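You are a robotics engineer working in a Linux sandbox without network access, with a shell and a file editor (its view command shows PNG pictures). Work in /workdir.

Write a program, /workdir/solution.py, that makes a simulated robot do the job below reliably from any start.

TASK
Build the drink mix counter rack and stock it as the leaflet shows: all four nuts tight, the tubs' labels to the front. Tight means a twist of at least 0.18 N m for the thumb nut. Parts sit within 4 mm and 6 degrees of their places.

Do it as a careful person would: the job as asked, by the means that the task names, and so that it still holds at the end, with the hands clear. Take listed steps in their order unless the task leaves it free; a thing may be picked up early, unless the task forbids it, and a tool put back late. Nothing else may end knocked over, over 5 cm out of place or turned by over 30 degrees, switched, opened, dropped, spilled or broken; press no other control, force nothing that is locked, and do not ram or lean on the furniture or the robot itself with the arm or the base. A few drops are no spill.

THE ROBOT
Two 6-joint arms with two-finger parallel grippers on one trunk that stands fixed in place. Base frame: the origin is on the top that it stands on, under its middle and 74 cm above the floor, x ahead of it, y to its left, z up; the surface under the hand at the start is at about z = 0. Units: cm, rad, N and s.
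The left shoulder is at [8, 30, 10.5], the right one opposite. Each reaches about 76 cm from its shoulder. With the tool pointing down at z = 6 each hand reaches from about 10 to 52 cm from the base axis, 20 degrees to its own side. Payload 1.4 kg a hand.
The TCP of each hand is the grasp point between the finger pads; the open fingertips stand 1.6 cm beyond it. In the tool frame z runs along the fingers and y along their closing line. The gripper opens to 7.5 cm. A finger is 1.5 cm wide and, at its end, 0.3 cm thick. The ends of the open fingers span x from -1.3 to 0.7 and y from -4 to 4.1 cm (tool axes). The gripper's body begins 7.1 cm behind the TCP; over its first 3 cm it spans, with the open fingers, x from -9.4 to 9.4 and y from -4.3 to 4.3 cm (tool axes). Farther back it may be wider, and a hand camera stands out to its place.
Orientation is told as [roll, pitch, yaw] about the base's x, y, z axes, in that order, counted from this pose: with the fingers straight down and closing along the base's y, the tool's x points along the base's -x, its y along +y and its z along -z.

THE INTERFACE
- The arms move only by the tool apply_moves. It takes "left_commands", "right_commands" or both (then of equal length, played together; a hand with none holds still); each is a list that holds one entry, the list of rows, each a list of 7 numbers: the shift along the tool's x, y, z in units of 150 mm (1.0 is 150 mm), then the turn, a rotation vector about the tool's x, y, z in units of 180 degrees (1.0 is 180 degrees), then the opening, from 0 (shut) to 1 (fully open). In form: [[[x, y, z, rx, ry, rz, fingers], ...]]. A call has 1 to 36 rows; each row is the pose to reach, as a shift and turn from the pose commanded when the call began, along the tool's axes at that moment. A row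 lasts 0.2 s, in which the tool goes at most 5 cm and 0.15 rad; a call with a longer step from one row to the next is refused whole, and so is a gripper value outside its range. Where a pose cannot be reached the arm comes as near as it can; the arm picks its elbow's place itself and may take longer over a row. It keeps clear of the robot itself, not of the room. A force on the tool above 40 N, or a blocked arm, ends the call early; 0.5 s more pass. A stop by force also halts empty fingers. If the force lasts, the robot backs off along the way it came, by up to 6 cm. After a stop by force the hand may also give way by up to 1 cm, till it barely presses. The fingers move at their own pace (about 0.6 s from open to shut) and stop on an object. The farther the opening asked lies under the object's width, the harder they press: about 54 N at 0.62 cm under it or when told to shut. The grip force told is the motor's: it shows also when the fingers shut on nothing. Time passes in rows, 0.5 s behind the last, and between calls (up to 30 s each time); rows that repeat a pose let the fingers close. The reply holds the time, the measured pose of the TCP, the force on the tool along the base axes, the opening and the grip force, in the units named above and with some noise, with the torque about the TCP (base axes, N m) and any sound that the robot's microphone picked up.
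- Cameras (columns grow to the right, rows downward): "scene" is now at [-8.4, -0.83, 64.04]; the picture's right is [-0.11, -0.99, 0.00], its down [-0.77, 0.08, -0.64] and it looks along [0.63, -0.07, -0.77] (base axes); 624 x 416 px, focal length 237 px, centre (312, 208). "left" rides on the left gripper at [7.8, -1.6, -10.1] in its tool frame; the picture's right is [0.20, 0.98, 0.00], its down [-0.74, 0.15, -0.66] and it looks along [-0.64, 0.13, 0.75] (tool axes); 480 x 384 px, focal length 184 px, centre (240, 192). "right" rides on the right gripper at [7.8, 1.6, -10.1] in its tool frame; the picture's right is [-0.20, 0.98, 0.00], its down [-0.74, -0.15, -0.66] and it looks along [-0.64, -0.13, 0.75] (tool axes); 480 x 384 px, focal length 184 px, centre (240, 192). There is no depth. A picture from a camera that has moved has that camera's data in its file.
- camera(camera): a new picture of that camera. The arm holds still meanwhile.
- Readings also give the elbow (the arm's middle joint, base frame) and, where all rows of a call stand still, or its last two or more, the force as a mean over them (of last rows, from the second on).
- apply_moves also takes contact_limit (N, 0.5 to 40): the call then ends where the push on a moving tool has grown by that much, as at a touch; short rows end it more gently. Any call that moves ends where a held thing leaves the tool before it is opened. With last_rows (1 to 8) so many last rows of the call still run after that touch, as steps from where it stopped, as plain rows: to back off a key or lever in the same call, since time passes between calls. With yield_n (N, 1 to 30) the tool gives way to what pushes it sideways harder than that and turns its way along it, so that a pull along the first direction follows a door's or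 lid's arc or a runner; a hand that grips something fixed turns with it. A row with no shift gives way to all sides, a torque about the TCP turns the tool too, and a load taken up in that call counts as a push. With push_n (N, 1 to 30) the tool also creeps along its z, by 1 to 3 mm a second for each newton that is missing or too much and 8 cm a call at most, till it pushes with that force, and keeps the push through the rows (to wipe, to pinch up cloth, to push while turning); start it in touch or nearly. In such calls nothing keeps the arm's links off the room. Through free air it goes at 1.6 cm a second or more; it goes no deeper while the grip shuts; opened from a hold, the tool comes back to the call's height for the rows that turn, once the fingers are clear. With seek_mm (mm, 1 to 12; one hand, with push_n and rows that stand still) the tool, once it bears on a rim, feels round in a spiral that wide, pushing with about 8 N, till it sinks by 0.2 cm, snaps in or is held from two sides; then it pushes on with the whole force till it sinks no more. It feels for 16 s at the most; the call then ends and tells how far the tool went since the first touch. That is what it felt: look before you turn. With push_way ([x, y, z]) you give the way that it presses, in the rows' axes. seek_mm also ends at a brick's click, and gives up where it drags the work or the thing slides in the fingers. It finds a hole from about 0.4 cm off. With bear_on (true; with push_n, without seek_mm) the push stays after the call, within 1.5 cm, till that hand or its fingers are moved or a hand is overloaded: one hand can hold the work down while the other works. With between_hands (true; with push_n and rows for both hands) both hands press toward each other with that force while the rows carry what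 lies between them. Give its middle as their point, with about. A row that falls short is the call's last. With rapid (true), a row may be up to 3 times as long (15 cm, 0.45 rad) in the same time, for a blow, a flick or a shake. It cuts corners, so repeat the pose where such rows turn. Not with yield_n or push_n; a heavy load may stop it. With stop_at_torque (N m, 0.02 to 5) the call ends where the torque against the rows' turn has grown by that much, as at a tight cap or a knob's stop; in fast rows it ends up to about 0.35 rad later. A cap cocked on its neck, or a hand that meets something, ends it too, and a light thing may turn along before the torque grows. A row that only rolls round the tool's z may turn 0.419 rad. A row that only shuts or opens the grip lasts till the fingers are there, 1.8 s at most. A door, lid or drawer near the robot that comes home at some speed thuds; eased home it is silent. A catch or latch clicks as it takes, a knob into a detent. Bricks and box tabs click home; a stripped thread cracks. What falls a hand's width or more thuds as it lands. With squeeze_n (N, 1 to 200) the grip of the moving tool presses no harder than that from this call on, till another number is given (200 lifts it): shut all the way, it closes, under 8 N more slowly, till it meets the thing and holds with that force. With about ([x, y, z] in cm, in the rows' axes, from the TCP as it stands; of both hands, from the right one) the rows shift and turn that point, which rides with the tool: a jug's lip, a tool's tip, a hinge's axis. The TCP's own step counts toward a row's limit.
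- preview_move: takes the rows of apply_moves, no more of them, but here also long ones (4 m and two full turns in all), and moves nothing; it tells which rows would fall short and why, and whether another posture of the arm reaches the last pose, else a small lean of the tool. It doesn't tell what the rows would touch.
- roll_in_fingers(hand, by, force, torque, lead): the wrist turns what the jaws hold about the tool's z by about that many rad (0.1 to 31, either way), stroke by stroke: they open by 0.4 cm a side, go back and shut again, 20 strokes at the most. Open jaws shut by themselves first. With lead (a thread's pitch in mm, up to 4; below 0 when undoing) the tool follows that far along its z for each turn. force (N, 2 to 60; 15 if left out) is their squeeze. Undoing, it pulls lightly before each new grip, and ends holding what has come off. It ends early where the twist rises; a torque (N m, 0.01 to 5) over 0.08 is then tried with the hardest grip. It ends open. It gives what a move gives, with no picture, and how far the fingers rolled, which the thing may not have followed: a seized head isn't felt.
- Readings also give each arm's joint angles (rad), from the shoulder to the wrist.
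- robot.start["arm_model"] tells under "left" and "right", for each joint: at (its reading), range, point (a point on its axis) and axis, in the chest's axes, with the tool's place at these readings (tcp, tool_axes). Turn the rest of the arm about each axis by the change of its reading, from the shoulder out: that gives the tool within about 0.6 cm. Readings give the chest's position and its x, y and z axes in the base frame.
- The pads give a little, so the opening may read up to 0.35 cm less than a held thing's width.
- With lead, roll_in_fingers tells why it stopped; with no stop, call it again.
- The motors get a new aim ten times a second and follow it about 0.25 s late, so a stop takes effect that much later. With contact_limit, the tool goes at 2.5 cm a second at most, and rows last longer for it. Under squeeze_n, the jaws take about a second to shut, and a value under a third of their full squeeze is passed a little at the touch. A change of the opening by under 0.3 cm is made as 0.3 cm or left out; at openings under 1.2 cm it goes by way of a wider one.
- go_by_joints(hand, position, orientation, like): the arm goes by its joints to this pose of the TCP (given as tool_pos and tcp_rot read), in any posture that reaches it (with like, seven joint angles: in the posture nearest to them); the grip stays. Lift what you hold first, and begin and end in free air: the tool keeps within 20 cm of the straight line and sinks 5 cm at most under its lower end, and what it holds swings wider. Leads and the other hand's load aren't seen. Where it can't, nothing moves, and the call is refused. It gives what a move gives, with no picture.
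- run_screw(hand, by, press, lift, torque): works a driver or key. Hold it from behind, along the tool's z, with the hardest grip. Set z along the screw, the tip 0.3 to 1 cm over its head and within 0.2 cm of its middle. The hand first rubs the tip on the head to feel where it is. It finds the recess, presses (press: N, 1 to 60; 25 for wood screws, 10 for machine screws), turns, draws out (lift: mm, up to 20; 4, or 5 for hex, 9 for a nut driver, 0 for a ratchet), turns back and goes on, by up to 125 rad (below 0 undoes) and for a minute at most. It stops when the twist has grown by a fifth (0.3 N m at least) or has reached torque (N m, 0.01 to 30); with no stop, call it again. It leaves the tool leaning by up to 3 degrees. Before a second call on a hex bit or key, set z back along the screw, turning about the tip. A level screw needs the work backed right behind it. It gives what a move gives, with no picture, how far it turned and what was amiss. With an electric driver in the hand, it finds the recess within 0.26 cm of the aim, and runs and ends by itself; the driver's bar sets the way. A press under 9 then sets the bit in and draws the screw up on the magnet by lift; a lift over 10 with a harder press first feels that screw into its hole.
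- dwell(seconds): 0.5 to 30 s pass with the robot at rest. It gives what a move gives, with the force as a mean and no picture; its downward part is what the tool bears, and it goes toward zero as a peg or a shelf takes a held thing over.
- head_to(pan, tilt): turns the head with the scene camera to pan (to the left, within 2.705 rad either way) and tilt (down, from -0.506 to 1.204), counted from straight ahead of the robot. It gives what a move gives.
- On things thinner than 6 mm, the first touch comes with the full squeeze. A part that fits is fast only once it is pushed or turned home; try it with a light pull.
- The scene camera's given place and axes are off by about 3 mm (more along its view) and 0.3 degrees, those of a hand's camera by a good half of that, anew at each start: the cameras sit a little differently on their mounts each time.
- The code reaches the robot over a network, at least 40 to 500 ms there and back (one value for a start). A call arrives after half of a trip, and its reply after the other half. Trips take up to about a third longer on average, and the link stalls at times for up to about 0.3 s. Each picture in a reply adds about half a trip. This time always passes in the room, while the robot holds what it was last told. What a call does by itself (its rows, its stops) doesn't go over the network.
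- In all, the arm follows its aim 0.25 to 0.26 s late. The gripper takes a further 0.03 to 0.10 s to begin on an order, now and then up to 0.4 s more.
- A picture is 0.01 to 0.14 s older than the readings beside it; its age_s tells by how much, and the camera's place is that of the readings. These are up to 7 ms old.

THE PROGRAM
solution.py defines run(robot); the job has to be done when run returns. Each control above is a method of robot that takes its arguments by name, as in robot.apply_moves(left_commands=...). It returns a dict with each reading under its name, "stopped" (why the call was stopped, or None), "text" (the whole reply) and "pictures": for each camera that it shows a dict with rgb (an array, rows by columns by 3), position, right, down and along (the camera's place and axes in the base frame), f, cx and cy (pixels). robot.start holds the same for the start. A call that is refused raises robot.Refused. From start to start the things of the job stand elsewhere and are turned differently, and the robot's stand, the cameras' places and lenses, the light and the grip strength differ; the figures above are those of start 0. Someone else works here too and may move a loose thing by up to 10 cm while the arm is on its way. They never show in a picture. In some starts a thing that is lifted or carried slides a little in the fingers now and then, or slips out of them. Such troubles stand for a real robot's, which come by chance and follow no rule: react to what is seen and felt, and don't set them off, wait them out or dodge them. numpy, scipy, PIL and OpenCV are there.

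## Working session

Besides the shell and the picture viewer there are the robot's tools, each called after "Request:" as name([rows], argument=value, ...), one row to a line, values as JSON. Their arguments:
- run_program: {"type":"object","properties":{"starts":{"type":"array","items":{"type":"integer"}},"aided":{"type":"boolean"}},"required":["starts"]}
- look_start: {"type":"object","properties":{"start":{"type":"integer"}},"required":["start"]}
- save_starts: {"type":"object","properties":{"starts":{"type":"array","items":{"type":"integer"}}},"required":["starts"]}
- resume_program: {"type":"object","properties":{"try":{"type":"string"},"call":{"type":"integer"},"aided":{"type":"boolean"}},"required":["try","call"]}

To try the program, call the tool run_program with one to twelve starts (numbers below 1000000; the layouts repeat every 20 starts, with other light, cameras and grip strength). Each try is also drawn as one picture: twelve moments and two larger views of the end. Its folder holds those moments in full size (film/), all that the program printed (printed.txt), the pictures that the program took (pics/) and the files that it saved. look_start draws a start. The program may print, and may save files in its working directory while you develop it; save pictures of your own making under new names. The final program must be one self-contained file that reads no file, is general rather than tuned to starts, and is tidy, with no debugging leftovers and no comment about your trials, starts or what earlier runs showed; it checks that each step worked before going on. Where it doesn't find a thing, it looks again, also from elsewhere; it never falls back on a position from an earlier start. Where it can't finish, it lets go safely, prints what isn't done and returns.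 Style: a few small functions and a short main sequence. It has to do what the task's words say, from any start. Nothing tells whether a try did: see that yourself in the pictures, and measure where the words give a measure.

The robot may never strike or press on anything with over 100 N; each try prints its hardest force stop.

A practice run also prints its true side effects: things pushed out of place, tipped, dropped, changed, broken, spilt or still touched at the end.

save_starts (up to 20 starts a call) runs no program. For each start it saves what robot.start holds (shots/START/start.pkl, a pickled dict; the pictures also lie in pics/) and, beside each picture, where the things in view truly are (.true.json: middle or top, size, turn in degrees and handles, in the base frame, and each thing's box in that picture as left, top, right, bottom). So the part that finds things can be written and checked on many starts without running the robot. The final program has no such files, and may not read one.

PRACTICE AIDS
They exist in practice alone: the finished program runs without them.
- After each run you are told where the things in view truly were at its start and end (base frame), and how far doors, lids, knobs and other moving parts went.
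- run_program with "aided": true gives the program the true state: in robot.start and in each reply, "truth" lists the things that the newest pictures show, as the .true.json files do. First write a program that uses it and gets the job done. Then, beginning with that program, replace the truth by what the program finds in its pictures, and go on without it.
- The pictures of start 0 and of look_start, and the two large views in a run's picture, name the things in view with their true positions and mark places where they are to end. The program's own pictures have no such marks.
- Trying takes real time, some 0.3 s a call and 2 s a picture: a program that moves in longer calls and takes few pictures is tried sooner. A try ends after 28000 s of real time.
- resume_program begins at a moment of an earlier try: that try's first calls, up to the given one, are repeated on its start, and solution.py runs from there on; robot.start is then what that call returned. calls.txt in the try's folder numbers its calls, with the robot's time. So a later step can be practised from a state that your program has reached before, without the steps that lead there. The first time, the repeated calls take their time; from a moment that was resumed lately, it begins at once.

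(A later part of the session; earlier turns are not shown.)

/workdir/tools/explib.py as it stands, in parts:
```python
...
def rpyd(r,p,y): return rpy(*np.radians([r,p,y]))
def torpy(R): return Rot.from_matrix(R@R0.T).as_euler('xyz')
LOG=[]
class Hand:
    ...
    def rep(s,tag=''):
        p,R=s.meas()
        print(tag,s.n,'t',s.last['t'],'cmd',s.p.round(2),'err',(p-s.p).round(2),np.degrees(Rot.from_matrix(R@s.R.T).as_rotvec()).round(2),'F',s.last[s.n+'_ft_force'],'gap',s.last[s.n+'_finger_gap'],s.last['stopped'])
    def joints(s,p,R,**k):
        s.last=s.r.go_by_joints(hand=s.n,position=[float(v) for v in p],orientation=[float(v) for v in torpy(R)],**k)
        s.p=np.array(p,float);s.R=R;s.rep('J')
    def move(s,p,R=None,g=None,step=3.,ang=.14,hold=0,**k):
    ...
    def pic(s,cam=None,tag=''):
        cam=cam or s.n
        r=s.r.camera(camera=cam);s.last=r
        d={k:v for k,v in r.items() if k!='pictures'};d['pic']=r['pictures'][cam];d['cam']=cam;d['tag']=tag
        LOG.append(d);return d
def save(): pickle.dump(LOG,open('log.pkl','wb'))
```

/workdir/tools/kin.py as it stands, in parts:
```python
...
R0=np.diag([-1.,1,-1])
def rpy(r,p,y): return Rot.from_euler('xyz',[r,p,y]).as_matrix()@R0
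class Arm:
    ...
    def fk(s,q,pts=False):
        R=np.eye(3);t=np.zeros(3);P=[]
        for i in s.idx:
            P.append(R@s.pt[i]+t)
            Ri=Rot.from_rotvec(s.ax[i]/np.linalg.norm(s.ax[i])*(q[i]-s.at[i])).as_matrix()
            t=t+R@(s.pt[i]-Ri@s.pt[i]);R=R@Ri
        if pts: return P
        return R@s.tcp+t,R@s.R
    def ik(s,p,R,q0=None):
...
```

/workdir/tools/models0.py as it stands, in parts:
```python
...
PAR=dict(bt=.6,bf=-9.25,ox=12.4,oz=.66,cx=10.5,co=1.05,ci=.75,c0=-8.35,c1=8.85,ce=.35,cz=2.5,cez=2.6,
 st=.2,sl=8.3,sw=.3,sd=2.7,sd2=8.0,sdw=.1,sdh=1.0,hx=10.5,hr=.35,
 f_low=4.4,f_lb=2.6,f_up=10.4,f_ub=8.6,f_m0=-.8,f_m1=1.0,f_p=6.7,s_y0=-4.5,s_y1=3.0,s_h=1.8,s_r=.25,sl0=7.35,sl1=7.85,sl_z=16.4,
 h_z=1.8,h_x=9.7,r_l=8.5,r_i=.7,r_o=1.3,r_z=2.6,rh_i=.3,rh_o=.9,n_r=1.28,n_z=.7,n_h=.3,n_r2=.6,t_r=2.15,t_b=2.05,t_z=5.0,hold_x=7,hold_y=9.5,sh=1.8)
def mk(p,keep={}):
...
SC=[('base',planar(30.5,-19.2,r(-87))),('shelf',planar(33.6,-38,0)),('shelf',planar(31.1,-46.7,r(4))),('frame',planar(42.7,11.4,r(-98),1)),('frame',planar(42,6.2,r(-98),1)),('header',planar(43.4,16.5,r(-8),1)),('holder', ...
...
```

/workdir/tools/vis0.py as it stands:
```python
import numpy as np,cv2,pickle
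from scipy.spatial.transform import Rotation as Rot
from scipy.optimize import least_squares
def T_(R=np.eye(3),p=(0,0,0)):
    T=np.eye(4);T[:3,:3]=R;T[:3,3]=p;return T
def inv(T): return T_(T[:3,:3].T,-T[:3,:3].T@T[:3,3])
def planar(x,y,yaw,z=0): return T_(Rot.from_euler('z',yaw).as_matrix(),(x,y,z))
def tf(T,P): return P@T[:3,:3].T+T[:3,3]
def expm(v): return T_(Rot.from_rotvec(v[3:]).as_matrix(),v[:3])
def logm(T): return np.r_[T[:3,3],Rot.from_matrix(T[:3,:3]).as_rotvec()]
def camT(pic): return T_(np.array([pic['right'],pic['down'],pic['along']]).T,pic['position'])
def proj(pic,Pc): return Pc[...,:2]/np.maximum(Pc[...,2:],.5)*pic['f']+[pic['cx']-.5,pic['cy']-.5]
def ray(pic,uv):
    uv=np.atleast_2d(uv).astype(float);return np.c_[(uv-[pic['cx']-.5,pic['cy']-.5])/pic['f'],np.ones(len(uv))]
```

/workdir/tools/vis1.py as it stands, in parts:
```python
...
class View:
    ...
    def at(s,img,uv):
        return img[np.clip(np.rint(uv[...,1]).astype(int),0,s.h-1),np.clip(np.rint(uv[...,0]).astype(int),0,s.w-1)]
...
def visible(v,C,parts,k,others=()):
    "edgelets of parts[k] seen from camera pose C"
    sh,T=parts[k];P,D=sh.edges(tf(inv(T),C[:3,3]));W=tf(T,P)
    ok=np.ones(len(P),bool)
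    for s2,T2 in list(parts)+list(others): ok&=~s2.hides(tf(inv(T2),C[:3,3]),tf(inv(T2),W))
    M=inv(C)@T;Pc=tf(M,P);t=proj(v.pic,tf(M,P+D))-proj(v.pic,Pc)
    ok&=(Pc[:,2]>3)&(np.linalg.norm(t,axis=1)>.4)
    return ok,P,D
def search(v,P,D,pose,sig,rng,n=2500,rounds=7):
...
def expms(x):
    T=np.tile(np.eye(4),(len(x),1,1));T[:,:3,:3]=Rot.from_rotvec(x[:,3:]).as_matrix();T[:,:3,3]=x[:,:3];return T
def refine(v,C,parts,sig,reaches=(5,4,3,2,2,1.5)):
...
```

View /workdir/view/a.png

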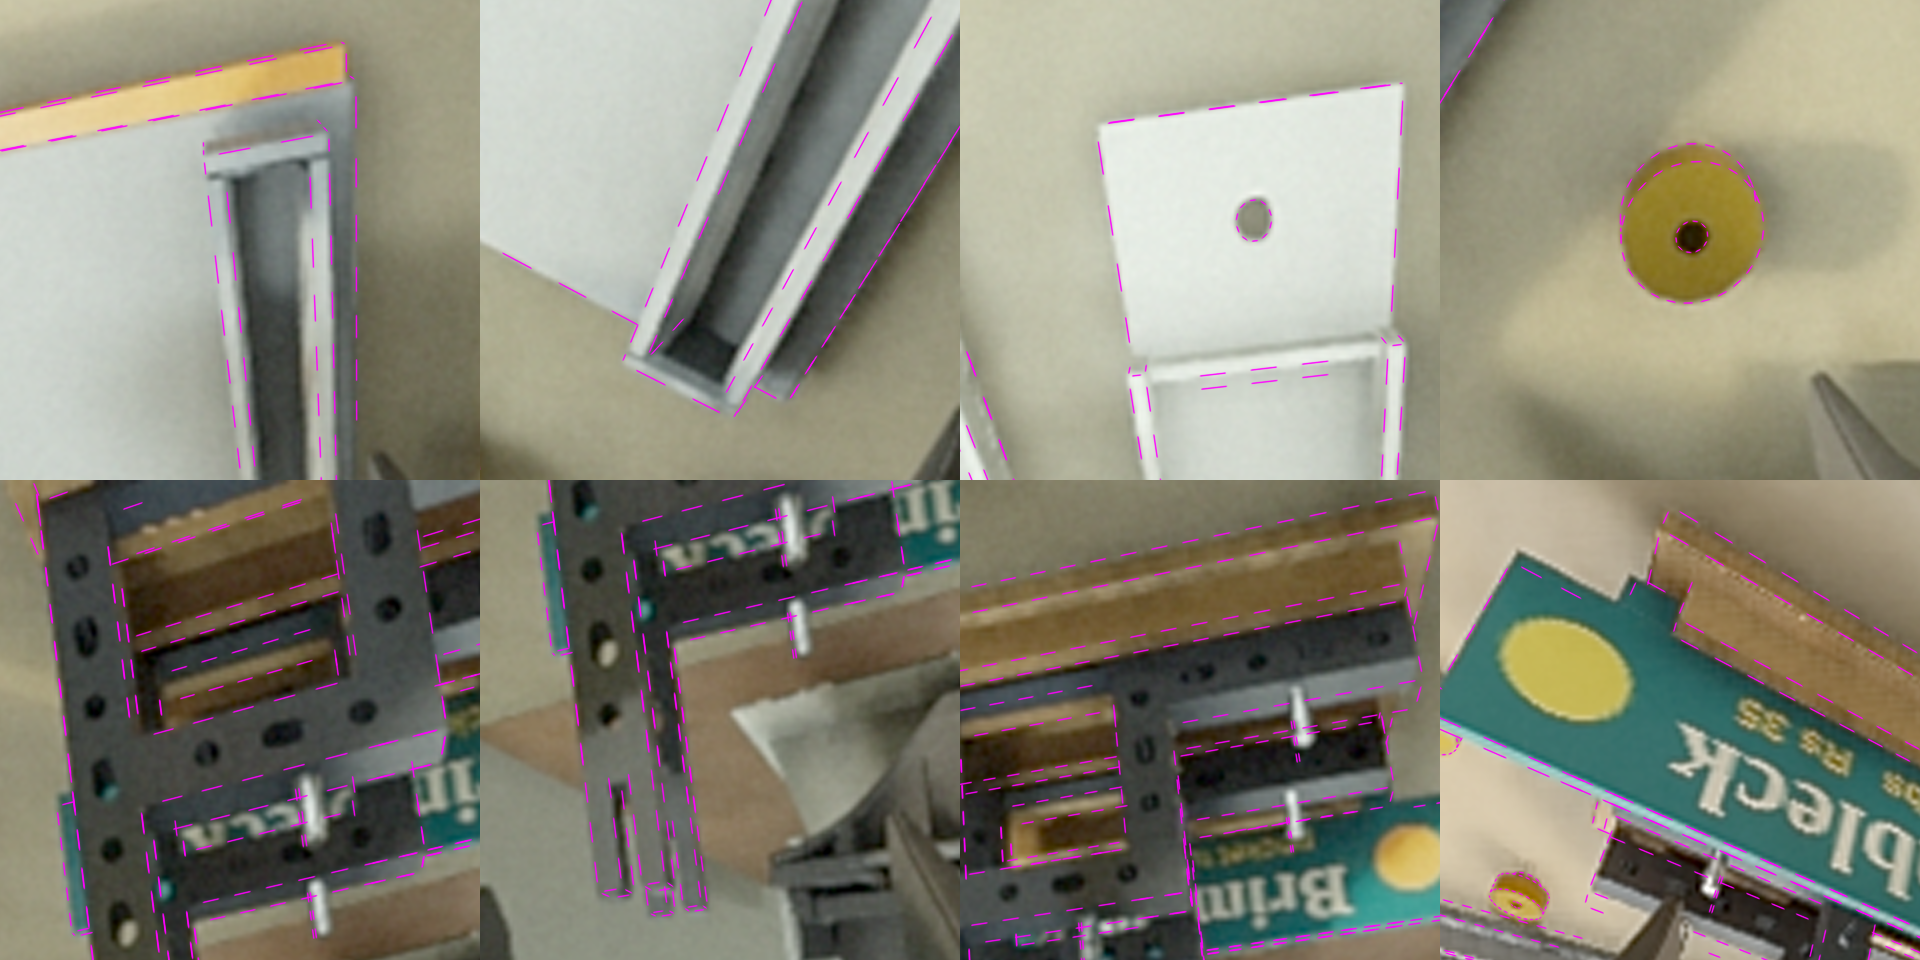

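```bash
cd /workdir; cat > tools/b3.py <<'E'
from models0 import *
from kin import *
np.set_printoptions(linewidth=200,suppress=True,precision=2)
L=pickle.load(open('runs/004_start0/log.pkl','rb'))[:25];PAR,poses,cams=pickle.load(open('view/ba4.pkl','rb'))
st=pickle.load(open('shots/0/start.pkl','rb'))
for side in ('right','left'):
    A=Arm(st['arm_model'][side]);rows=[]
    for d,C in zip(L,cams):
        if d['cam']!=side: continue
        q=np.array(d[side+'_joint angles']);p,R=A.fk(q);Tm=T_(rpy(*d[side+'_tcp_rot']),d[side+'_tool_pos'])
        M=inv(Tm)@camT(d['pic']);Tt=C@inv(M)
        q0,_=A.ik(Tm[:3,3],Tm[:3,:3],q);q2,e=A.ik(Tt[:3,3],Tt[:3,:3],q)
        print(q[A.idx],'fk',(p-Tm[:3,3]),'tcp err',(Tt-Tm)[:3,3],'tool rot',np.degrees(logm(inv(Tm)@Tt)[3:]),'dq',np.degrees(q2-q0)[A.idx])
    print(M.round(4).tolist())
E
python3 tools/b3.py
```

```text
Traceback (most recent call last):
  File "/workdir/tools/b3.py", line 10, in <module>
    q=np.array(d[side+'_joint angles']);p,R=A.fk(q);Tm=T_(rpy(*d[side+'_tcp_rot']),d[side+'_tool_pos'])
               ~^^^^^^^^^^^^^^^^^^^^^^
KeyError: 'right_joint angles'
```

```bash
cd /workdir; python3 - <<'E'
import pickle
L=pickle.load(open('runs/004_start0/log.pkl','rb'))
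print(L[0].keys())
E
grep -n "^M\|^J" runs/004_start0/printed.txt | head -3
```

```text
dict_keys(['stopped', 'text', 'taken', 'truth', 'pic', 'cam', 'tag'])
1:M right t 1.2 cmd [ 36. -30.  16.] err [ 0.01  0.15 -0.08] [0.28 0.62 0.19] F [3.2, 0.3, 1.2] gap 7.5 None
2:M right t 2.9 cmd [ 34. -19.  16.] err [-0.07 -0.06  0.01] [ 0.51 -0.37 -0.02] F [-2.8, -1.6, -1.5] gap 7.5 None
3:M right t 4.7 cmd [ 28. -19.  12.] err [ 0.18 -0.27 -0.04] [-0.4   0.06  0.  ] F [2.3, 0.4, 0.7] gap 7.5 None
```

```bash
cd /workdir; cat > tools/b3.py <<'E'
from models0 import *
from kin import *
np.set_printoptions(linewidth=200,suppress=True,precision=2)
L=pickle.load(open('runs/004_start0/log.pkl','rb'))[:25];PAR,poses,cams=pickle.load(open('view/ba4.pkl','rb'))
st=pickle.load(open('shots/0/start.pkl','rb'))
for side in ('right','left'):
    A=Arm(st['arm_model'][side]);M=inv(T_(rpy(*st[side+'_tcp_rot']),st[side+'_tool_pos']))@camT(st['pictures'][side])
    for d,C in zip(L,cams):
        if d['cam']!=side: continue
        Tm=camT(d['pic'])@inv(M);Tt=C@inv(M)
        q,_=A.ik(Tm[:3,3],Tm[:3,:3]);q2,e=A.ik(Tt[:3,3],Tt[:3,:3],q)
        print(q[A.idx],'tcp err',(Tt-Tm)[:3,3],'tool rot',np.degrees(logm(inv(Tm)@Tt)[3:]),'dq',np.degrees(q2-q)[A.idx])
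    print(M.round(4).tolist())
    p,R=A.fk(np.array([0.0, -0.152, 0.0, 1.658, 1.031, 1.569, 0.003]));print(p,torpy(R) if 0 else Rot.from_matrix(R@R0.T).as_euler('xyz').round(4).tolist())
E
python3 tools/b3.py
```

```text
[0.35 0.11 1.55 1.31 1.63 0.35] tcp err [ 0.06 -0.74 -0.17] tool rot [ 1.26  2.23 -5.  ] dq [-0.38  2.13 -1.99  2.35  0.47 -5.23]
[0.39 0.06 1.79 1.3  1.58 0.39] tcp err [ 0.24 -0.78 -0.02] tool rot [ 1.46  1.99 -4.81] dq [-0.51  2.27 -2.    2.08  0.72 -5.3 ]
[0.68 0.18 1.83 1.12 1.57 0.68] tcp err [ 0.48 -1.14 -0.13] tool rot [ 2.34  1.56 -4.82] dq [-1.1   2.21 -2.04  2.47  0.99 -5.9 ]
[0.52 0.69 1.1  1.34 1.57 0.53] tcp err [ 0.27 -0.8  -0.1 ] tool rot [ 1.88  1.83 -5.06] dq [-0.32  3.1  -4.64  4.02  0.83 -5.35]
[0.04 0.01 2.04 1.1  1.58 0.04] tcp err [ 0.1  -0.26  0.02] tool rot [ 0.25  2.29 -5.09] dq [ 0.41  2.35 -1.98  1.92  0.24 -4.65]
[ 0.61  0.08  1.95  0.97  1.48 -0.59] tcp err [ 0.82 -0.76 -0.23] tool rot [-0.86  2.64 -4.58] dq [-1.02  2.6  -2.24  2.36  0.77 -5.82]
[ 0.54  0.37  1.58  1.05  1.47 -0.67] tcp err [ 0.68 -0.5  -0.19] tool rot [-1.21  2.58 -4.93] dq [-0.37  2.83 -3.44  3.39  0.75 -5.56]
[-0.36  0.07  1.98  1.1   1.57 -0.36] tcp err [ 0.2   0.26 -0.02] tool rot [-1.19  1.87 -5.  ] dq [ 1.13  1.93 -1.69  1.93 -0.39 -3.88]
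[-0.34  0.35  1.42  1.36  1.57 -0.34] tcp err [0.04 0.04 0.02] tool rot [-1.19  1.8  -4.72] dq [ 0.41  1.81 -2.2   2.5  -0.46 -4.33]
[-0.45  0.12  1.9   1.    1.69  0.76] tcp err [-0.45  0.76 -0.16] tool rot [ 1.43  2.25 -5.33] dq [ 1.22  1.56 -1.28  2.52 -0.3  -3.8 ]
[-0.03  0.25  1.67  0.87  1.56 -0.02] tcp err [-0.11 -0.35 -0.26] tool rot [ 0.1   2.67 -4.62] dq [ 0.12  2.22 -2.6   3.04  0.31 -4.52]
[0.39 0.37 1.51 0.93 1.7  0.36] tcp err [ 0.1  -0.86 -0.35] tool rot [ 1.34  2.43 -5.31] dq [-0.48  2.43 -2.94  3.2   0.37 -5.41]
[ 0.6   0.18  1.49  1.04  1.28 -0.54] tcp err [ 0.75 -0.7  -0.65] tool rot [-0.78  2.9  -4.27] dq [-0.65  2.68 -2.59  3.04  0.73 -5.71]
[ 0.57  0.33  1.22  1.07  1.08 -0.69] tcp err [ 0.69 -0.36 -0.76] tool rot [-1.26  2.56 -4.  ] dq [-0.27  3.05 -3.6   3.77  0.67 -5.7 ]
[ 0.59  0.56  1.03  1.26  1.23 -0.84] tcp err [ 0.8  -0.62 -0.53] tool rot [-1.52  2.36 -4.03] dq [-0.62  3.59 -5.02  4.45  0.72 -5.59]
[ 0.5   0.52  0.89  1.06  0.99 -0.6 ] tcp err [ 0.68 -0.29 -1.01] tool rot [-1.2   2.66 -3.74] dq [-0.16  4.14 -5.9   5.24  0.54 -5.75]
[ 0.66 -0.12  1.68  1.06  1.46 -0.19] tcp err [ 0.62 -0.81 -0.72] tool rot [ 0.2   2.98 -4.95] dq [-0.79  2.08 -1.07  1.93  0.52 -5.95]
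[ 0.87  0.56  1.38  1.1   1.57 -0.  ] tcp err [ 1.04 -1.16 -0.32] tool rot [ 0.83  2.93 -4.91] dq [-1.2   2.53 -2.94  3.29  0.91 -6.1 ]
[[-0.2036, -0.7382, -0.6433, 7.7549], [0.979, -0.1533, -0.1339, 1.5831], [0.0002, -0.6571, 0.7538, -10.1671], [0.0, 0.0, 0.0, 1.0]]
[ 38.09 -29.96  21.9 ] [0.0038, -0.6046, -0.0037]
[ 0.01  0.2   1.16  1.51  1.01 -1.13] tcp err [-0.4   0.49 -0.19] tool rot [ 2.2   0.37 -5.13] dq [-1.24  0.95 -0.34  1.56 -0.89  2.93]
[ 0.13  0.31  1.38  1.34  1.14 -1.32] tcp err [-0.38  0.72 -0.05] tool rot [ 2.41 -0.1  -4.86] dq [-1.52  2.35 -3.04  3.93 -0.87  2.11]
[ 0.2  -0.36  1.8   1.15  1.29 -0.41] tcp err [-0.53  0.53 -0.63] tool rot [ 1.52  2.   -4.38] dq [-2.42  1.04 -0.02  2.16 -1.84  1.45]
[0.69 0.04 1.46 1.08 1.85 0.43] tcp err [-0.2   0.84 -0.62] tool rot [-0.84  2.91 -2.46] dq [-1.66  0.7  -0.35  2.36 -1.34  1.8 ]
[0.65 0.07 1.36 1.   1.9  0.36] tcp err [-0.31  0.52 -0.86] tool rot [-0.48  2.96 -2.12] dq [-1.12  0.7  -0.24  2.34 -1.35  2.16]
[ 0.82 -0.06  1.83  1.02  1.83  0.6 ] tcp err [-0.09  1.07 -0.42] tool rot [-1.42  2.78 -2.6 ] dq [-2.07  0.6  -0.14  2.23 -1.09  1.38]
[ 0.7  -0.11  2.26  0.98  1.57  0.53] tcp err [-0.04  0.82  0.15] tool rot [-1.13  2.58 -3.38] dq [-2.34  1.16 -0.87  2.5  -0.32  1.03]
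[[0.2029, -0.7388, -0.6426, 7.799], [0.9791, 0.1533, 0.133, -1.6167], [0.0004, -0.6562, 0.7546, -10.1792], [0.0, 0.0, 0.0, 1.0]]
[38.1  29.95 21.9 ] [-0.0038, -0.6046, 0.0036]
```

```bash
cd /workdir; cat > tools/e3.py <<'E'
def run(robot):
    L=Hand(robot,'left');H=Hand(robot,'right');rng=np.random.default_rng(1)
    truth=robot.start['truth'];LOG.append(dict(robot.start))
    def shot(h,p,o):
        h.move(p,rpyd(*o),hold=1);rd=dict(h.last);d=h.pic();d['rd']={k:v for k,v in rd.items() if k not in('pictures','truth')}
    L.move([36,32,20],rpyd(0,-30,0));L.move([20,50,22],rpyd(0,-30,45))
    H.move([32,-30,15],rpyd(0,-10,0))
    for i in range(26):
        x,y=rng.uniform(20,36),rng.uniform(-40,-6);z=rng.uniform(7,16);az=np.degrees(np.arctan2(y+30,x-6))
        pitch=-rng.uniform(0,45) if i%2 else 0
        yaw=np.clip(az+rng.uniform(-100,100),-110,60) if pitch==0 else az+rng.uniform(-50,30)
        if pitch<-20: z+=8
        shot(H,[x,y,z],(rng.uniform(-10,10) if pitch else 0,pitch,yaw))
    H.move([30,-30,20],rpyd(0,-30,0));H.move([20,-50,22],rpyd(0,-30,-45));H.pic('scene')
    L.move([22,25,22],rpyd(0,-30,-30))
    for i in range(22):
        x,y=rng.uniform(16,25),rng.uniform(-10,14);z=rng.uniform(7,16);az=np.degrees(np.arctan2(y-30,x-6))
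        pitch=-rng.uniform(0,45) if i%2 else 0
        yaw=np.clip(az+rng.uniform(-40,100),-110,20) if pitch==0 else az+rng.uniform(-20,50)
        if pitch<-20: z+=8
        shot(L,[x,y,z],(rng.uniform(-10,10) if pitch else 0,pitch,yaw))
    save()
E
cat tools/explib.py tools/e3.py | sed 's/^        print(tag/        if s.last["stopped"]: print(tag/' > solution.py
```

```text
(no output)
```

Request:
run_program(starts=[0,20,40,60], aided=true)

```text
start 0: the program ran to its end; ended at 141 s after 103 calls; force stops 0; side effects: none; picture: runs/005_start0/film.png
truly, at the start (base frame, cm): counter rack base middle [30.5, -19.2, 1.3], turned -87.0 degrees; side frame middle [42.7, 11.4, 10.7], turned -98.0 degrees; side frame middle [42.0, 6.2, 10.7], turned -98.0 degrees; header sign middle [43.4, 16.5, 4.6], turned -8.0 degrees; small shelf middle [33.6, -38.0, 0.9], turned 0.0 degrees; orange drink mix tub middle [45.5, -4.6, 3.1], turned -54.0 degrees; orange drink mix tub middle [49.0, -29.0, 3.1], turned -50.0 degrees; orange drink mix tub middle [50.5, -36.5, 3.1], turned -105.0 degrees; small shelf middle [31.1, -46.7, 0.9], turned 4.0 degrees; lemon drink mix tub middle [48.9, -13.2, 3.1], turned -133.0 degrees; lemon drink mix tub middle [49.7, -20.4, 3.1], turned -77.0 degrees; lemon drink mix tub middle [49.5, -49.1, 3.1], turned 76.0 degrees; thumb nut middle [17.5, 16.0, 0.8], turned -64.0 degrees; thumb nut middle [26.5, 8.9, 0.8], turned -77.0 degrees; thumb nut middle [18.0, 2.3, 0.8], turned -60.0 degrees; thumb nut middle [28.7, -2.2, 0.8], turned -77.0 degrees
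truly, at the end (base frame, cm): counter rack base middle [30.5, -19.2, 1.3], turned -87.0 degrees; side frame middle [42.7, 11.4, 10.7], turned -98.0 degrees; side frame middle [42.0, 6.2, 10.7], turned -98.0 degrees; header sign middle [43.4, 16.5, 4.6], turned -8.0 degrees; small shelf middle [33.6, -38.0, 0.9], turned 0.0 degrees; orange drink mix tub middle [45.5, -4.6, 3.1], turned -54.0 degrees; orange drink mix tub middle [49.0, -29.0, 3.1], turned -50.0 degrees; orange drink mix tub middle [50.5, -36.5, 3.1], turned -105.0 degrees; small shelf middle [31.1, -46.7, 0.9], turned 4.0 degrees; lemon drink mix tub middle [48.9, -13.2, 3.1], turned -133.0 degrees; lemon drink mix tub middle [49.7, -20.4, 3.1], turned -77.0 degrees; lemon drink mix tub middle [49.5, -49.1, 3.1], turned 76.0 degrees; thumb nut middle [17.5, 16.0, 0.8], turned -64.0 degrees; thumb nut middle [26.5, 8.9, 0.8], turned -77.0 degrees; thumb nut middle [18.0, 2.3, 0.8], turned -60.0 degrees; thumb nut middle [28.7, -2.2, 0.8], turned -77.0 degrees

start 20: the program ran to its end; ended at 132 s after 103 calls; force stops 0; side effects: none; picture: runs/005_start20/film.png
truly, at the start (base frame, cm): counter rack base middle [30.5, -19.2, 1.3], turned -87.0 degrees; side frame middle [42.7, 11.4, 10.7], turned -98.0 degrees; side frame middle [42.0, 6.2, 10.7], turned -98.0 degrees; header sign middle [43.4, 16.5, 4.6], turned -8.0 degrees; small shelf middle [33.6, -38.0, 0.9], turned 0.0 degrees; orange drink mix tub middle [45.5, -4.6, 3.1], turned -54.0 degrees; orange drink mix tub middle [49.0, -29.0, 3.1], turned -50.0 degrees; orange drink mix tub middle [50.5, -36.5, 3.1], turned -105.0 degrees; small shelf middle [31.1, -46.7, 0.9], turned 4.0 degrees; lemon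 drink mix tub middle [48.9, -13.2, 3.1], turned -133.0 degrees; lemon drink mix tub middle [49.7, -20.4, 3.1], turned -77.0 degrees; lemon drink mix tub middle [49.5, -49.1, 3.1], turned 76.0 degrees; thumb nut middle [17.5, 16.0, 0.8], turned -64.0 degrees; thumb nut middle [26.5, 8.9, 0.8], turned -77.0 degrees; thumb nut middle [18.0, 2.3, 0.8], turned -60.0 degrees; thumb nut middle [28.7, -2.2, 0.8], turned -77.0 degrees
truly, at the end (base frame, cm): counter rack base middle [30.5, -19.2, 1.3], turned -87.0 degrees; side frame middle [42.7, 11.4, 10.7], turned -98.0 degrees; side frame middle [42.0, 6.2, 10.7], turned -98.0 degrees; header sign middle [43.4, 16.5, 4.6], turned -8.0 degrees; small shelf middle [33.6, -38.0, 0.9], turned 0.0 degrees; orange drink mix tub middle [45.5, -4.6, 3.1], turned -54.0 degrees; orange drink mix tub middle [49.0, -29.0, 3.1], turned -50.0 degrees; orange drink mix tub middle [50.5, -36.5, 3.1], turned -105.0 degrees; small shelf middle [31.1, -46.7, 0.9], turned 4.0 degrees; lemon drink mix tub middle [48.9, -13.2, 3.1], turned -133.0 degrees; lemon drink mix tub middle [49.7, -20.4, 3.1], turned -77.0 degrees; lemon drink mix tub middle [49.5, -49.1, 3.1], turned 76.0 degrees; thumb nut middle [17.5, 16.0, 0.8], turned -64.0 degrees; thumb nut middle [26.5, 8.9, 0.8], turned -77.0 degrees; thumb nut middle [18.0, 2.3, 0.8], turned -60.0 degrees; thumb nut middle [28.7, -2.2, 0.8], turned -77.0 degrees

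start 40: the program ran to its end; ended at 141 s after 103 calls; force stops 0; side effects: none; picture: runs/005_start40/film.png
truly, at the start (base frame, cm): counter rack base middle [30.5, -19.2, 1.3], turned -87.0 degrees; side frame middle [42.7, 11.4, 10.7], turned -98.0 degrees; side frame middle [42.0, 6.2, 10.7], turned -98.0 degrees; header sign middle [43.4, 16.5, 4.6], turned -8.0 degrees; small shelf middle [33.6, -38.0, 0.9], turned 0.0 degrees; orange drink mix tub middle [45.5, -4.6, 3.1], turned -54.0 degrees; orange drink mix tub middle [49.0, -29.0, 3.1], turned -50.0 degrees; orange drink mix tub middle [50.5, -36.5, 3.1], turned -105.0 degrees; small shelf middle [31.1, -46.7, 0.9], turned 4.0 degrees; lemon drink mix tub middle [48.9, -13.2, 3.1], turned -133.0 degrees; lemon drink mix tub middle [49.7, -20.4, 3.1], turned -77.0 degrees; lemon drink mix tub middle [49.5, -49.1, 3.1], turned 76.0 degrees; thumb nut middle [17.5, 16.0, 0.8], turned -64.0 degrees; thumb nut middle [26.5, 8.9, 0.8], turned -77.0 degrees; thumb nut middle [18.0, 2.3, 0.8], turned -60.0 degrees; thumb nut middle [28.7, -2.2, 0.8], turned -77.0 degrees
truly, at the end (base frame, cm): counter rack base middle [30.5, -19.2, 1.3], turned -87.0 degrees; side frame middle [42.7, 11.4, 10.7], turned -98.0 degrees; side frame middle [42.0, 6.2, 10.7], turned -98.0 degrees; header sign middle [43.4, 16.5, 4.6], turned -8.0 degrees; small shelf middle [33.6, -38.0, 0.9], turned 0.0 degrees; orange drink mix tub middle [45.5, -4.6, 3.1], turned -54.0 degrees; orange drink mix tub middle [49.0, -29.0, 3.1], turned -50.0 degrees; orange drink mix tub middle [50.5, -36.5, 3.1], turned -105.0 degrees; small shelf middle [31.1, -46.7, 0.9], turned 4.0 degrees; lemon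 drink mix tub middle [48.9, -13.2, 3.1], turned -133.0 degrees; lemon drink mix tub middle [49.7, -20.4, 3.1], turned -77.0 degrees; lemon drink mix tub middle [49.5, -49.1, 3.1], turned 76.0 degrees; thumb nut middle [17.5, 16.0, 0.8], turned -64.0 degrees; thumb nut middle [26.5, 8.9, 0.8], turned -77.0 degrees; thumb nut middle [11.1, 3.9, 0.8], turned -57.0 degrees; thumb nut middle [28.7, -2.2, 0.8], turned -77.0 degrees

start 60: the program ran to its end; ended at 132 s after 103 calls; force stops 0; side effects: none; picture: runs/005_start60/film.png
truly, at the start (base frame, cm): counter rack base middle [30.5, -19.2, 1.3], turned -87.0 degrees; side frame middle [42.7, 11.4, 10.7], turned -98.0 degrees; side frame middle [42.0, 6.2, 10.7], turned -98.0 degrees; header sign middle [43.4, 16.5, 4.6], turned -8.0 degrees; small shelf middle [33.6, -38.0, 0.9], turned 0.0 degrees; orange drink mix tub middle [45.5, -4.6, 3.1], turned -54.0 degrees; orange drink mix tub middle [49.0, -29.0, 3.1], turned -50.0 degrees; orange drink mix tub middle [50.5, -36.5, 3.1], turned -105.0 degrees; small shelf middle [31.1, -46.7, 0.9], turned 4.0 degrees; lemon drink mix tub middle [48.9, -13.2, 3.1], turned -133.0 degrees; lemon drink mix tub middle [49.7, -20.4, 3.1], turned -77.0 degrees; lemon drink mix tub middle [49.5, -49.1, 3.1], turned 76.0 degrees; thumb nut middle [17.5, 16.0, 0.8], turned -64.0 degrees; thumb nut middle [26.5, 8.9, 0.8], turned -77.0 degrees; thumb nut middle [18.0, 2.3, 0.8], turned -60.0 degrees; thumb nut middle [28.7, -2.2, 0.8], turned -77.0 degrees
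truly, at the end (base frame, cm): counter rack base middle [30.5, -19.2, 1.3], turned -87.0 degrees; side frame middle [42.7, 11.4, 10.7], turned -98.0 degrees; side frame middle [42.0, 6.2, 10.7], turned -98.0 degrees; header sign middle [43.4, 16.5, 4.6], turned -8.0 degrees; small shelf middle [33.6, -38.0, 0.9], turned 0.0 degrees; orange drink mix tub middle [45.5, -4.6, 3.1], turned -54.0 degrees; orange drink mix tub middle [49.0, -29.0, 3.1], turned -50.0 degrees; orange drink mix tub middle [50.5, -36.5, 3.1], turned -105.0 degrees; small shelf middle [31.1, -46.7, 0.9], turned 4.0 degrees; lemon drink mix tub middle [48.9, -13.2, 3.1], turned -133.0 degrees; lemon drink mix tub middle [49.7, -20.4, 3.1], turned -77.0 degrees; lemon drink mix tub middle [49.5, -49.1, 3.1], turned 76.0 degrees; thumb nut middle [17.5, 16.0, 0.8], turned -64.0 degrees; thumb nut middle [26.5, 8.9, 0.8], turned -77.0 degrees; thumb nut middle [18.0, 2.3, 0.8], turned -60.0 degrees; thumb nut middle [28.7, -2.2, 0.8], turned -77.0 degrees
```

```bash
ls /workdir/runs
```

```text
002_start1
003_start0
004_start0
005_start0
005_start20
005_start40
005_start60
```

```bash
cd /workdir; cat > tools/b4.py <<'E'
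from models0 import *
PAR,poses,_=pickle.load(open('view/ba4.pkl','rb'));PAR.update(s_r=.28,s_h=1.65)
S=mk(PAR);parts=[(S[n],T) for (n,_),T in zip(SC,poses)];rng=np.random.default_rng(0);data={}
for s in (0,20,40,60):
    L=pickle.load(open(f'runs/005_start{s}/log.pkl','rb'));rows=[]
    for i,d in enumerate(L[1:]):
        v=View(d['pic'],d['cam']);C=v.T;W,Dw=[],[]
        for k,(sh,T) in enumerate(parts):
            ok,P,D=visible(v,C,parts,k);W.append(tf(T,P[ok]));Dw.append(D[ok]@T[:3,:3].T)
        W,Dw=np.concatenate(W),np.concatenate(Dw);ok=v.at(v.free,proj(v.pic,tf(inv(C),W)))>0
        sig=np.r_[[.7]*3,[.06]*3] if d['cam']!='scene' else np.r_[[.3]*3,[.006]*3]
        x,c=search(v,W[ok],Dw[ok],lambda x:expms(x)@inv(C),sig,rng)
        C2,q,n=refine(v,C@inv(expm(x)),parts,sig)
        rows.append(dict(cam=d['cam'],rd=d.get('rd'),C0=C,C=C2,q=q,n=n))
    print(s,[round(float(r['q']),2) for r in rows])
    L[0].pop('pictures');data[s]=(L[0],rows)
pickle.dump(data,open('view/cal5.pkl','wb'))
E
python3 tools/b4.py
cat > tools/b5.py <<'E'
from vis0 import *
from kin import *
np.set_printoptions(linewidth=220,suppress=True,precision=2)
data=pickle.load(open('view/cal5.pkl','rb'))
def chain(A,q):
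    R=np.eye(3);t=np.zeros(3);P=[];X=[]
    for i in A.idx:
        P.append(R@A.pt[i]+t);X.append(R@A.ax[i])
        Ri=Rot.from_rotvec(A.ax[i]/np.linalg.norm(A.ax[i])*(q[i]-A.at[i])).as_matrix()
        t=t+R@(A.pt[i]-Ri@A.pt[i]);R=R@Ri
    return np.array(P),np.array(X),T_(R@A.R,R@A.tcp+t)
def feats(A,q,which):
    P,X,T=chain(A,q);J=np.r_[np.cross(X,T[:3,3]-P).T,X.T]
    com=[(P[1]+P[2])/2,(P[2]+P[3])/2,P[3],P[4],T[:3,3]-10*T[:3,2]];m=[1.3,1.0,.4,.4,.7]
    tau=np.array([sum(m[k]*np.cross(com[k]-P[j],[0,0,-.098])@X[j] for k in range(max(0,j-1),5)) for j in range(6)])
    F=[];sg=[]
    if 'j' in which: F.append(J);sg+=[.04]*6
    if 't' in which: B=np.zeros((6,6));B[:3,:3]=B[3:,3:]=T[:3,:3];F.append(B);sg+=[.3]*3+[.04]*3
    if 'g' in which: F.append((J*tau)[:,1:5]);sg+=[.004,.004,.02,.02]
    if 's' in which: F.append((J*np.tanh(tau/.1))[:,1:5]);sg+=[.01]*4
    if 'b' in which: B=np.eye(6);B[:3,3:]=np.cross(np.eye(3),T[:3,3]-P[0]).T;F.append(B);sg+=[.3]*3+[.01]*3
    if 'k' in which: F.append(J*(q[A.idx]-A.at[A.idx]));sg+=[.02]*6
    if 'c' in which: F+=[J*np.cos(q[A.idx]),J*np.sin(q[A.idx])];sg+=[.02]*12
    return np.hstack(F),np.array(sg),T,J
if __name__=='__main__':
  for which in ['jt','jtg','jtgs','jtgb','jtgk','jtgc']:
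    print(which)
    for s,(st,rows) in data.items():
        for side in ('right','left'):
            A=Arm(st['arm_model'][side]);Fs=[];ys=[]
            for r in rows:
                if r['cam']!=side or r['q']<.6: continue
                q=np.array(r['rd'][side+'_joint angles']);F,sg,T,J=feats(A,q,which)
                Tt=r['C']@inv(r['C0'])@T;Fs.append(F);ys.append(np.r_[(Tt-T)[:3,3],logm(Tt@inv(T))[3:]])
            w=1/np.r_[[.08]*3,[.004]*3];F=np.array(Fs);y=np.array(ys);k=np.ones(len(y),bool)
            for _ in range(3):
                a=(F[k]*w[:,None]).reshape(-1,len(sg));th=np.linalg.solve(a.T@a+np.diag(1/sg**2),a.T@(y[k]*w).ravel());res=y-F@th
                k=np.linalg.norm(res*w,axis=1)<12
            print(' ',s,side,k.sum(),len(k),'res mm',res[k,:3].std(0)*10,'deg',np.degrees(res[k,3:].std(0)), ('th',np.degrees(th[:6]),th[6:9],np.degrees(th[9:])) if which=='jtg' else '')
E
python3 tools/b5.py | sed 's/array//g'
```

```text
0 [0.82, 0.84, 0.83, 0.81, 0.84, 0.82, 0.82, 0.81, 0.8, 0.8, 0.85, 0.8, 0.77, 0.8, 0.83, 0.84, 0.79, 0.81, 0.84, 0.85, 0.84, 0.78, 0.76, 0.73, 0.79, 0.84, 0.73, 0.84, 0.81, 0.83, 0.82, 0.82, 0.78, 0.86, 0.85, 0.85, 0.83, 0.82, 0.84, 0.84, 0.84, 0.84, 0.85, 0.86, 0.84, 0.83, 0.82, 0.86, 0.82]
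20 [0.88, 0.88, 0.86, 0.83, 0.83, 0.83, 0.84, 0.87, 0.84, 0.86, 0.88, 0.88, 0.83, 0.83, 0.84, 0.88, 0.87, 0.9, 0.86, 0.89, 0.87, 0.84, 0.79, 0.81, 0.83, 0.85, 0.86, 0.8, 0.78, 0.82, 0.78, 0.78, 0.77, 0.86, 0.81, 0.82, 0.79, 0.79, 0.82, 0.83, 0.79, 0.82, 0.81, 0.87, 0.8, 0.81, 0.78, 0.82, 0.82]
40 [0.84, 0.76, 0.81, 0.71, 0.82, 0.79, 0.76, 0.8, 0.72, 0.7, 0.79, 0.81, 0.72, 0.74, 0.76, 0.85, 0.7, 0.79, 0.72, 0.74, 0.82, 0.75, 0.71, 0.73, 0.77, 0.75, 0.8, 0.81, 0.74, 0.81, 0.78, 0.81, 0.75, 0.82, 0.77, 0.83, 0.78, 0.81, 0.8, 0.84, 0.77, 0.8, 0.79, 0.8, 0.76, 0.73, 0.67, 0.77, 0.78]
60 [0.9, 0.89, 0.85, 0.87, 0.87, 0.89, 0.88, 0.88, 0.87, 0.83, 0.92, 0.9, 0.91, 0.85, 0.85, 0.92, 0.85, 0.9, 0.88, 0.89, 0.89, 0.82, 0.85, 0.78, 0.87, 0.88, 0.81, 0.86, 0.83, 0.82, 0.82, 0.83, 0.81, 0.85, 0.83, 0.85, 0.82, 0.83, 0.84, 0.87, 0.85, 0.86, 0.85, 0.87, 0.84, 0.83, 0.81, 0.86, 0.84]
jt
  0 right 25 26 res mm [2.13 3.62 2.48] deg [0.37 0.18 0.16] 
  0 left 22 22 res mm [1.6  1.58 0.69] deg [0.35 0.36 0.24] 
  20 right 24 26 res mm [1.92 3.73 2.16] deg [0.39 0.2  0.17] 
  20 left 22 22 res mm [1.64 1.58 0.78] deg [0.39 0.38 0.25] 
  40 right 25 26 res mm [2.04 3.82 2.48] deg [0.38 0.21 0.16] 
  40 left 22 22 res mm [1.64 1.63 0.63] deg [0.41 0.41 0.24] 
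  60 right 25 26 res mm [2.14 3.57 2.46] deg [0.39 0.18 0.16] 
  60 left 22 22 res mm [1.66 1.6  0.61] deg [0.37 0.37 0.23] 
jtg
  0 right 25 26 res mm [1.59 3.6  1.62] deg [0.42 0.33 0.16] ('th', ([ 0.01,  2.06, -4.55,  3.09, -0.2 , -3.01]), ([-0.17, -0.24,  0.6 ]), ([ 0.33, -0.33, -1.92, -0.09,  0.45,  1.17, -0.54]))
  0 left 22 22 res mm [1.57 1.62 0.56] deg [0.35 0.29 0.23] ('th', ([-1.92,  0.72, -1.56,  2.16, -0.12,  1.01]), ([ 0.35, -0.11, -0.26]), ([ 0.51,  0.47, -0.52,  0.01,  0.3 ,  0.06,  2.14]))
  20 right 25 26 res mm [1.61 3.67 1.63] deg [0.43 0.34 0.16] ('th', ([ 0.01,  1.92, -4.43,  2.94, -0.16, -2.5 ]), ([-0.27, -0.04,  0.81]), ([ 0.29, -0.19, -2.33, -0.08,  0.47,  1.14, -0.87]))
  20 left 22 22 res mm [1.62 1.62 0.62] deg [0.38 0.31 0.25] ('th', ([-1.97,  0.7 , -1.56,  2.  , -0.06,  0.87]), ([ 0.13, -0.05, -0.17]), ([ 0.58,  0.43, -0.63,  0.01,  0.32,  0.01,  2.35]))
  40 right 25 26 res mm [1.54 3.81 1.61] deg [0.42 0.33 0.16] ('th', ([-0.04,  2.14, -4.65,  3.12, -0.17, -2.72]), ([-0.29, -0.13,  1.05]), ([ 0.37, -0.22, -2.15, -0.1 ,  0.45,  1.08, -0.54]))
  40 left 22 22 res mm [1.64 1.68 0.55] deg [0.37 0.35 0.24] ('th', ([-2.01,  0.48, -1.57,  2.15, -0.2 ,  0.77]), ([ 0.17, -0.06, -0.23]), ([ 0.9 ,  0.56, -0.51,  0.03,  0.31, -0.01,  2.64]))
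  60 right 25 26 res mm [1.58 3.54 1.63] deg [0.43 0.33 0.15] ('th', ([-0.03,  2.03, -4.48,  3.06, -0.16, -2.79]), ([-0.1 , -0.12,  0.53]), ([ 0.42, -0.12, -2.25, -0.09,  0.44,  1.17, -0.6 ]))
  60 left 22 22 res mm [1.62 1.63 0.51] deg [0.36 0.3  0.23] ('th', ([-2.01,  0.43, -1.3 ,  2.02, -0.14,  1.53]), ([ 0.34, -0.39, -0.11]), ([0.71, 0.48, 0.2 , 0.02, 0.3 , 0.1 , 2.27]))
jtgs
  0 right 25 26 res mm [1.62 3.58 1.59] deg [0.41 0.34 0.16] 
  0 left 22 22 res mm [1.55 1.44 0.55] deg [0.35 0.27 0.23] 
  20 right 25 26 res mm [1.65 3.64 1.6 ] deg [0.42 0.35 0.16] 
  20 left 22 22 res mm [1.6  1.48 0.61] deg [0.38 0.29 0.25] 
  40 right 25 26 res mm [1.57 3.8  1.59] deg [0.41 0.33 0.16] 
  40 left 22 22 res mm [1.63 1.51 0.55] deg [0.38 0.34 0.24] 
  60 right 25 26 res mm [1.62 3.52 1.6 ] deg [0.42 0.34 0.15] 
  60 left 22 22 res mm [1.6  1.48 0.51] deg [0.36 0.29 0.23] 
jtgb
  0 right 26 26 res mm [0.33 0.7  0.29] deg [0.08 0.08 0.16] 
  0 left 22 22 res mm [0.42 0.55 0.29] deg [0.08 0.11 0.14] 
  20 right 26 26 res mm [0.29 0.62 0.25] deg [0.08 0.1  0.16] 
  20 left 22 22 res mm [0.4  0.47 0.33] deg [0.1  0.12 0.15] 
  40 right 26 26 res mm [0.34 0.8  0.38] deg [0.1  0.1  0.15] 
  40 left 22 22 res mm [0.45 0.55 0.52] deg [0.1  0.15 0.15] 
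  60 right 26 26 res mm [0.29 0.66 0.27] deg [0.08 0.09 0.15] 
  60 left 22 22 res mm [0.4  0.49 0.33] deg [0.08 0.11 0.14] 
jtgk
  0 right 26 26 res mm [1.19 1.78 1.54] deg [0.45 0.31 0.63] 
  0 left 22 22 res mm [1.53 1.58 0.59] deg [0.33 0.26 0.18] 
  20 right 26 26 res mm [1.17 1.78 1.56] deg [0.47 0.32 0.64] 
  20 left 22 22 res mm [1.57 1.59 0.63] deg [0.36 0.28 0.19] 
  40 right 26 26 res mm [1.1  1.9  1.56] deg [0.45 0.31 0.65] 
  40 left 22 22 res mm [1.59 1.67 0.6 ] deg [0.36 0.32 0.19] 
  60 right 26 26 res mm [1.12 1.75 1.57] deg [0.46 0.31 0.63] 
  60 left 22 22 res mm [1.56 1.6  0.53] deg [0.34 0.28 0.18] 
jtgc
  0 right 26 26 res mm [1.14 1.68 1.53] deg [0.45 0.31 0.6 ] 
  0 left 22 22 res mm [1.5  1.6  0.56] deg [0.32 0.26 0.18] 
  20 right 26 26 res mm [1.12 1.68 1.54] deg [0.46 0.32 0.62] 
  20 left 22 22 res mm [1.54 1.6  0.59] deg [0.35 0.28 0.19] 
  40 right 26 26 res mm [1.07 1.79 1.54] deg [0.45 0.31 0.62] 
  40 left 22 22 res mm [1.57 1.68 0.57] deg [0.35 0.31 0.19] 
  60 right 26 26 res mm [1.08 1.64 1.55] deg [0.46 0.32 0.6 ] 
  60 left 22 22 res mm [1.54 1.62 0.5 ] deg [0.33 0.28 0.18] 
```

```bash
cd /workdir; cat > tools/b6.py <<'E'
from b5 import *
for which in ['jtb','jtgb','jtgsb','jtgbk']:
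  print(which)
  for s in (20,60):
    st,rows=data[s]
    for side in ('right','left'):
        A=Arm(st['arm_model'][side]);Fs=[];ys=[];Js=[];qs=[]
        for r in rows:
            if r['cam']!=side: continue
            q=np.array(r['rd'][side+'_joint angles']);F,sg,T,J=feats(A,q,which);qs.append(q[A.idx]);Js.append(J)
            Tt=r['C']@inv(r['C0'])@T;Fs.append(F);ys.append(np.r_[(Tt-T)[:3,3],logm(Tt@inv(T))[3:]])
        w=1/np.r_[[.04]*3,[.002]*3];F=np.array(Fs);y=np.array(ys)
        if which=='jtgb': sg[-6:]*=3
        a=(F*w[:,None]).reshape(-1,len(sg));th=np.linalg.solve(a.T@a+np.diag(1/sg**2),a.T@(y*w).ravel());res=y-F@th
        print(' ',s,side,res[:,:3].std(0)*10,np.degrees(res[:,3:].std(0)))
        if which=='jtgb':
            print('    j',np.degrees(th[:6]),'t',th[6:9],np.degrees(th[9:12]),'g',np.degrees(th[12:16]),'b',th[16:19],np.degrees(th[19:22]))
            dq=np.array([np.linalg.solve((J*w[:,None]).T@(J*w[:,None])+np.eye(6)*1e5,(J*w[:,None]).T@(r*w)) for J,r in zip(Js,res)])
            d=np.sign(np.diff(np.array(qs),axis=0));print('    backlash',np.degrees((dq[1:]*d).mean(0)),'sd',np.degrees(dq.std(0)))
E
python3 tools/b6.py
```

```text
jtb
  20 right [0.3  0.62 0.39] [0.12 0.16 0.16]
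  20 left [0.46 0.58 0.35] [0.13 0.17 0.15]
  60 right [0.31 0.65 0.36] [0.12 0.17 0.14]
  60 left [0.45 0.62 0.37] [0.12 0.16 0.14]
jtgb
  20 right [0.27 0.6  0.26] [0.08 0.1  0.16]
    j [-0.16  0.07  0.92  2.03 -0.07 -2.79] t [-0.04 -0.12  0.01] [ 0.04  0.34 -2.27] g [ 0.06 -0.01  0.66  1.15] b [ 1.38  0.4  -0.39] [-0.05 -1.2  -0.09]
    backlash [-0.1  -0.02 -0.01 -0.01 -0.03 -0.01] sd [0.11 0.05 0.04 0.04 0.07 0.06]
  20 left [0.4  0.42 0.34] [0.1  0.11 0.15]
    j [ 0.04 -0.66  1.43  2.39 -0.72  1.87] t [ 0.06 -0.05 -0.09] [ 0.02  0.21 -1.66] g [ 0.07 -0.13  0.83  1.33] b [ 1.46  0.27 -0.17] [ 0.14 -0.54 -0.02]
    backlash [-0.06 -0.01 -0.02 -0.02 -0.03 -0.03] sd [0.08 0.05 0.05 0.06 0.08 0.08]
  60 right [0.28 0.64 0.27] [0.08 0.09 0.15]
    j [-0.15  0.22  0.81  2.2  -0.1  -3.04] t [ 0.11 -0.19 -0.27] [ 0.18  0.39 -2.18] g [ 0.05 -0.04  0.7   1.33] b [ 1.36  0.35 -0.42] [-0.06 -1.18 -0.09]
    backlash [-0.1  -0.02 -0.   -0.03 -0.03  0.  ] sd [0.11 0.04 0.04 0.05 0.07 0.05]
  60 left [0.39 0.43 0.35] [0.07 0.1  0.14]
    j [ 0.01 -0.69  1.34  2.46 -0.7   2.54] t [ 0.28 -0.39 -0.06] [ 0.16  0.23 -0.8 ] g [ 0.07 -0.12  0.85  1.17] b [ 1.39  0.32 -0.19] [ 0.11 -0.44 -0.01]
    backlash [-0.06 -0.01 -0.02 -0.02 -0.03 -0.02] sd [0.08 0.05 0.05 0.05 0.06 0.06]
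jtgsb
  20 right [0.27 0.61 0.26] [0.07 0.07 0.16]
  20 left [0.41 0.38 0.32] [0.08 0.1  0.15]
  60 right [0.26 0.64 0.25] [0.07 0.06 0.15]
  60 left [0.37 0.38 0.33] [0.07 0.09 0.14]
jtgbk
  20 right [0.28 0.59 0.25] [0.08 0.07 0.15]
  20 left [0.36 0.39 0.31] [0.1 0.1 0.1]
  60 right [0.29 0.64 0.26] [0.08 0.07 0.14]
  60 left [0.37 0.39 0.32] [0.07 0.09 0.1 ]
```

```bash
cd /workdir; cat > tools/e4.py <<'E'
def run(robot):
    H=Hand(robot,'right');rng=np.random.default_rng(1);LOG.append(dict(robot.start))
    H.move([30,-30,14],rpyd(0,-10,0))
    H.joints([28,-22,14],rpyd(0,-5,10));print(H.last['text'])
    print(robot.preview_move(right_commands=[[[0,0,-.5,0,0,0,1],[0,0,-1.5,0,0,0,1]]]))
    p=H.p.copy();o=np.array([0,-5,10.])
    for i in range(70):
        s=[6,1.5,.5,.2,.2][i%5]
        p=np.clip(p+rng.normal(size=3)*s,[18,-36,9],[34,-10,14]);o=np.clip(o+rng.normal(size=3)*s*[1,2,4],[-10,-35,-40],[10,-2,70])
        H.move(p,rpyd(*o),hold=2 if i%2 else 0);LOG.append(dict(rd={k:v for k,v in H.last.items() if k not in('pictures','truth')},p=H.p,R=H.R))
    H.move([28,-19,12],rpyd(0,0,20))
    for g in (1,.8,.6,.4,.2,0):
        H.move(H.p,g=g,hold=3);print('gap',H.last['right_finger_gap'],H.last['right_grip_force']);d=H.pic(tag=str(g));d['gap']=H.last['right_finger_gap']
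    H.move([28,-19,5]);print(H.last['text'])
    H.move([28,-19,0],step=.3,contact_limit=4);print(H.last['text'])
    r=robot.dwell(seconds=1);print(r['text'])
    r=robot.apply_moves(right_commands=[[[0,0,-.2,0,0,0,0]]]);print(r['text'])
    r=robot.apply_moves(right_commands=[[[0,0,-.2,0,0,0,.4]]]);print(r['text'])
    try:
        r=robot.roll_in_fingers(hand='right',by=3.0,force=10,lead=1.0);print(r['text'])
    except robot.Refused as e: print('ref',e)
    save()
E
cat tools/explib.py tools/e4.py | sed 's/^        print(tag/        if s.last["stopped"]: print(tag/' > solution.py
```

```text
(no output)
```

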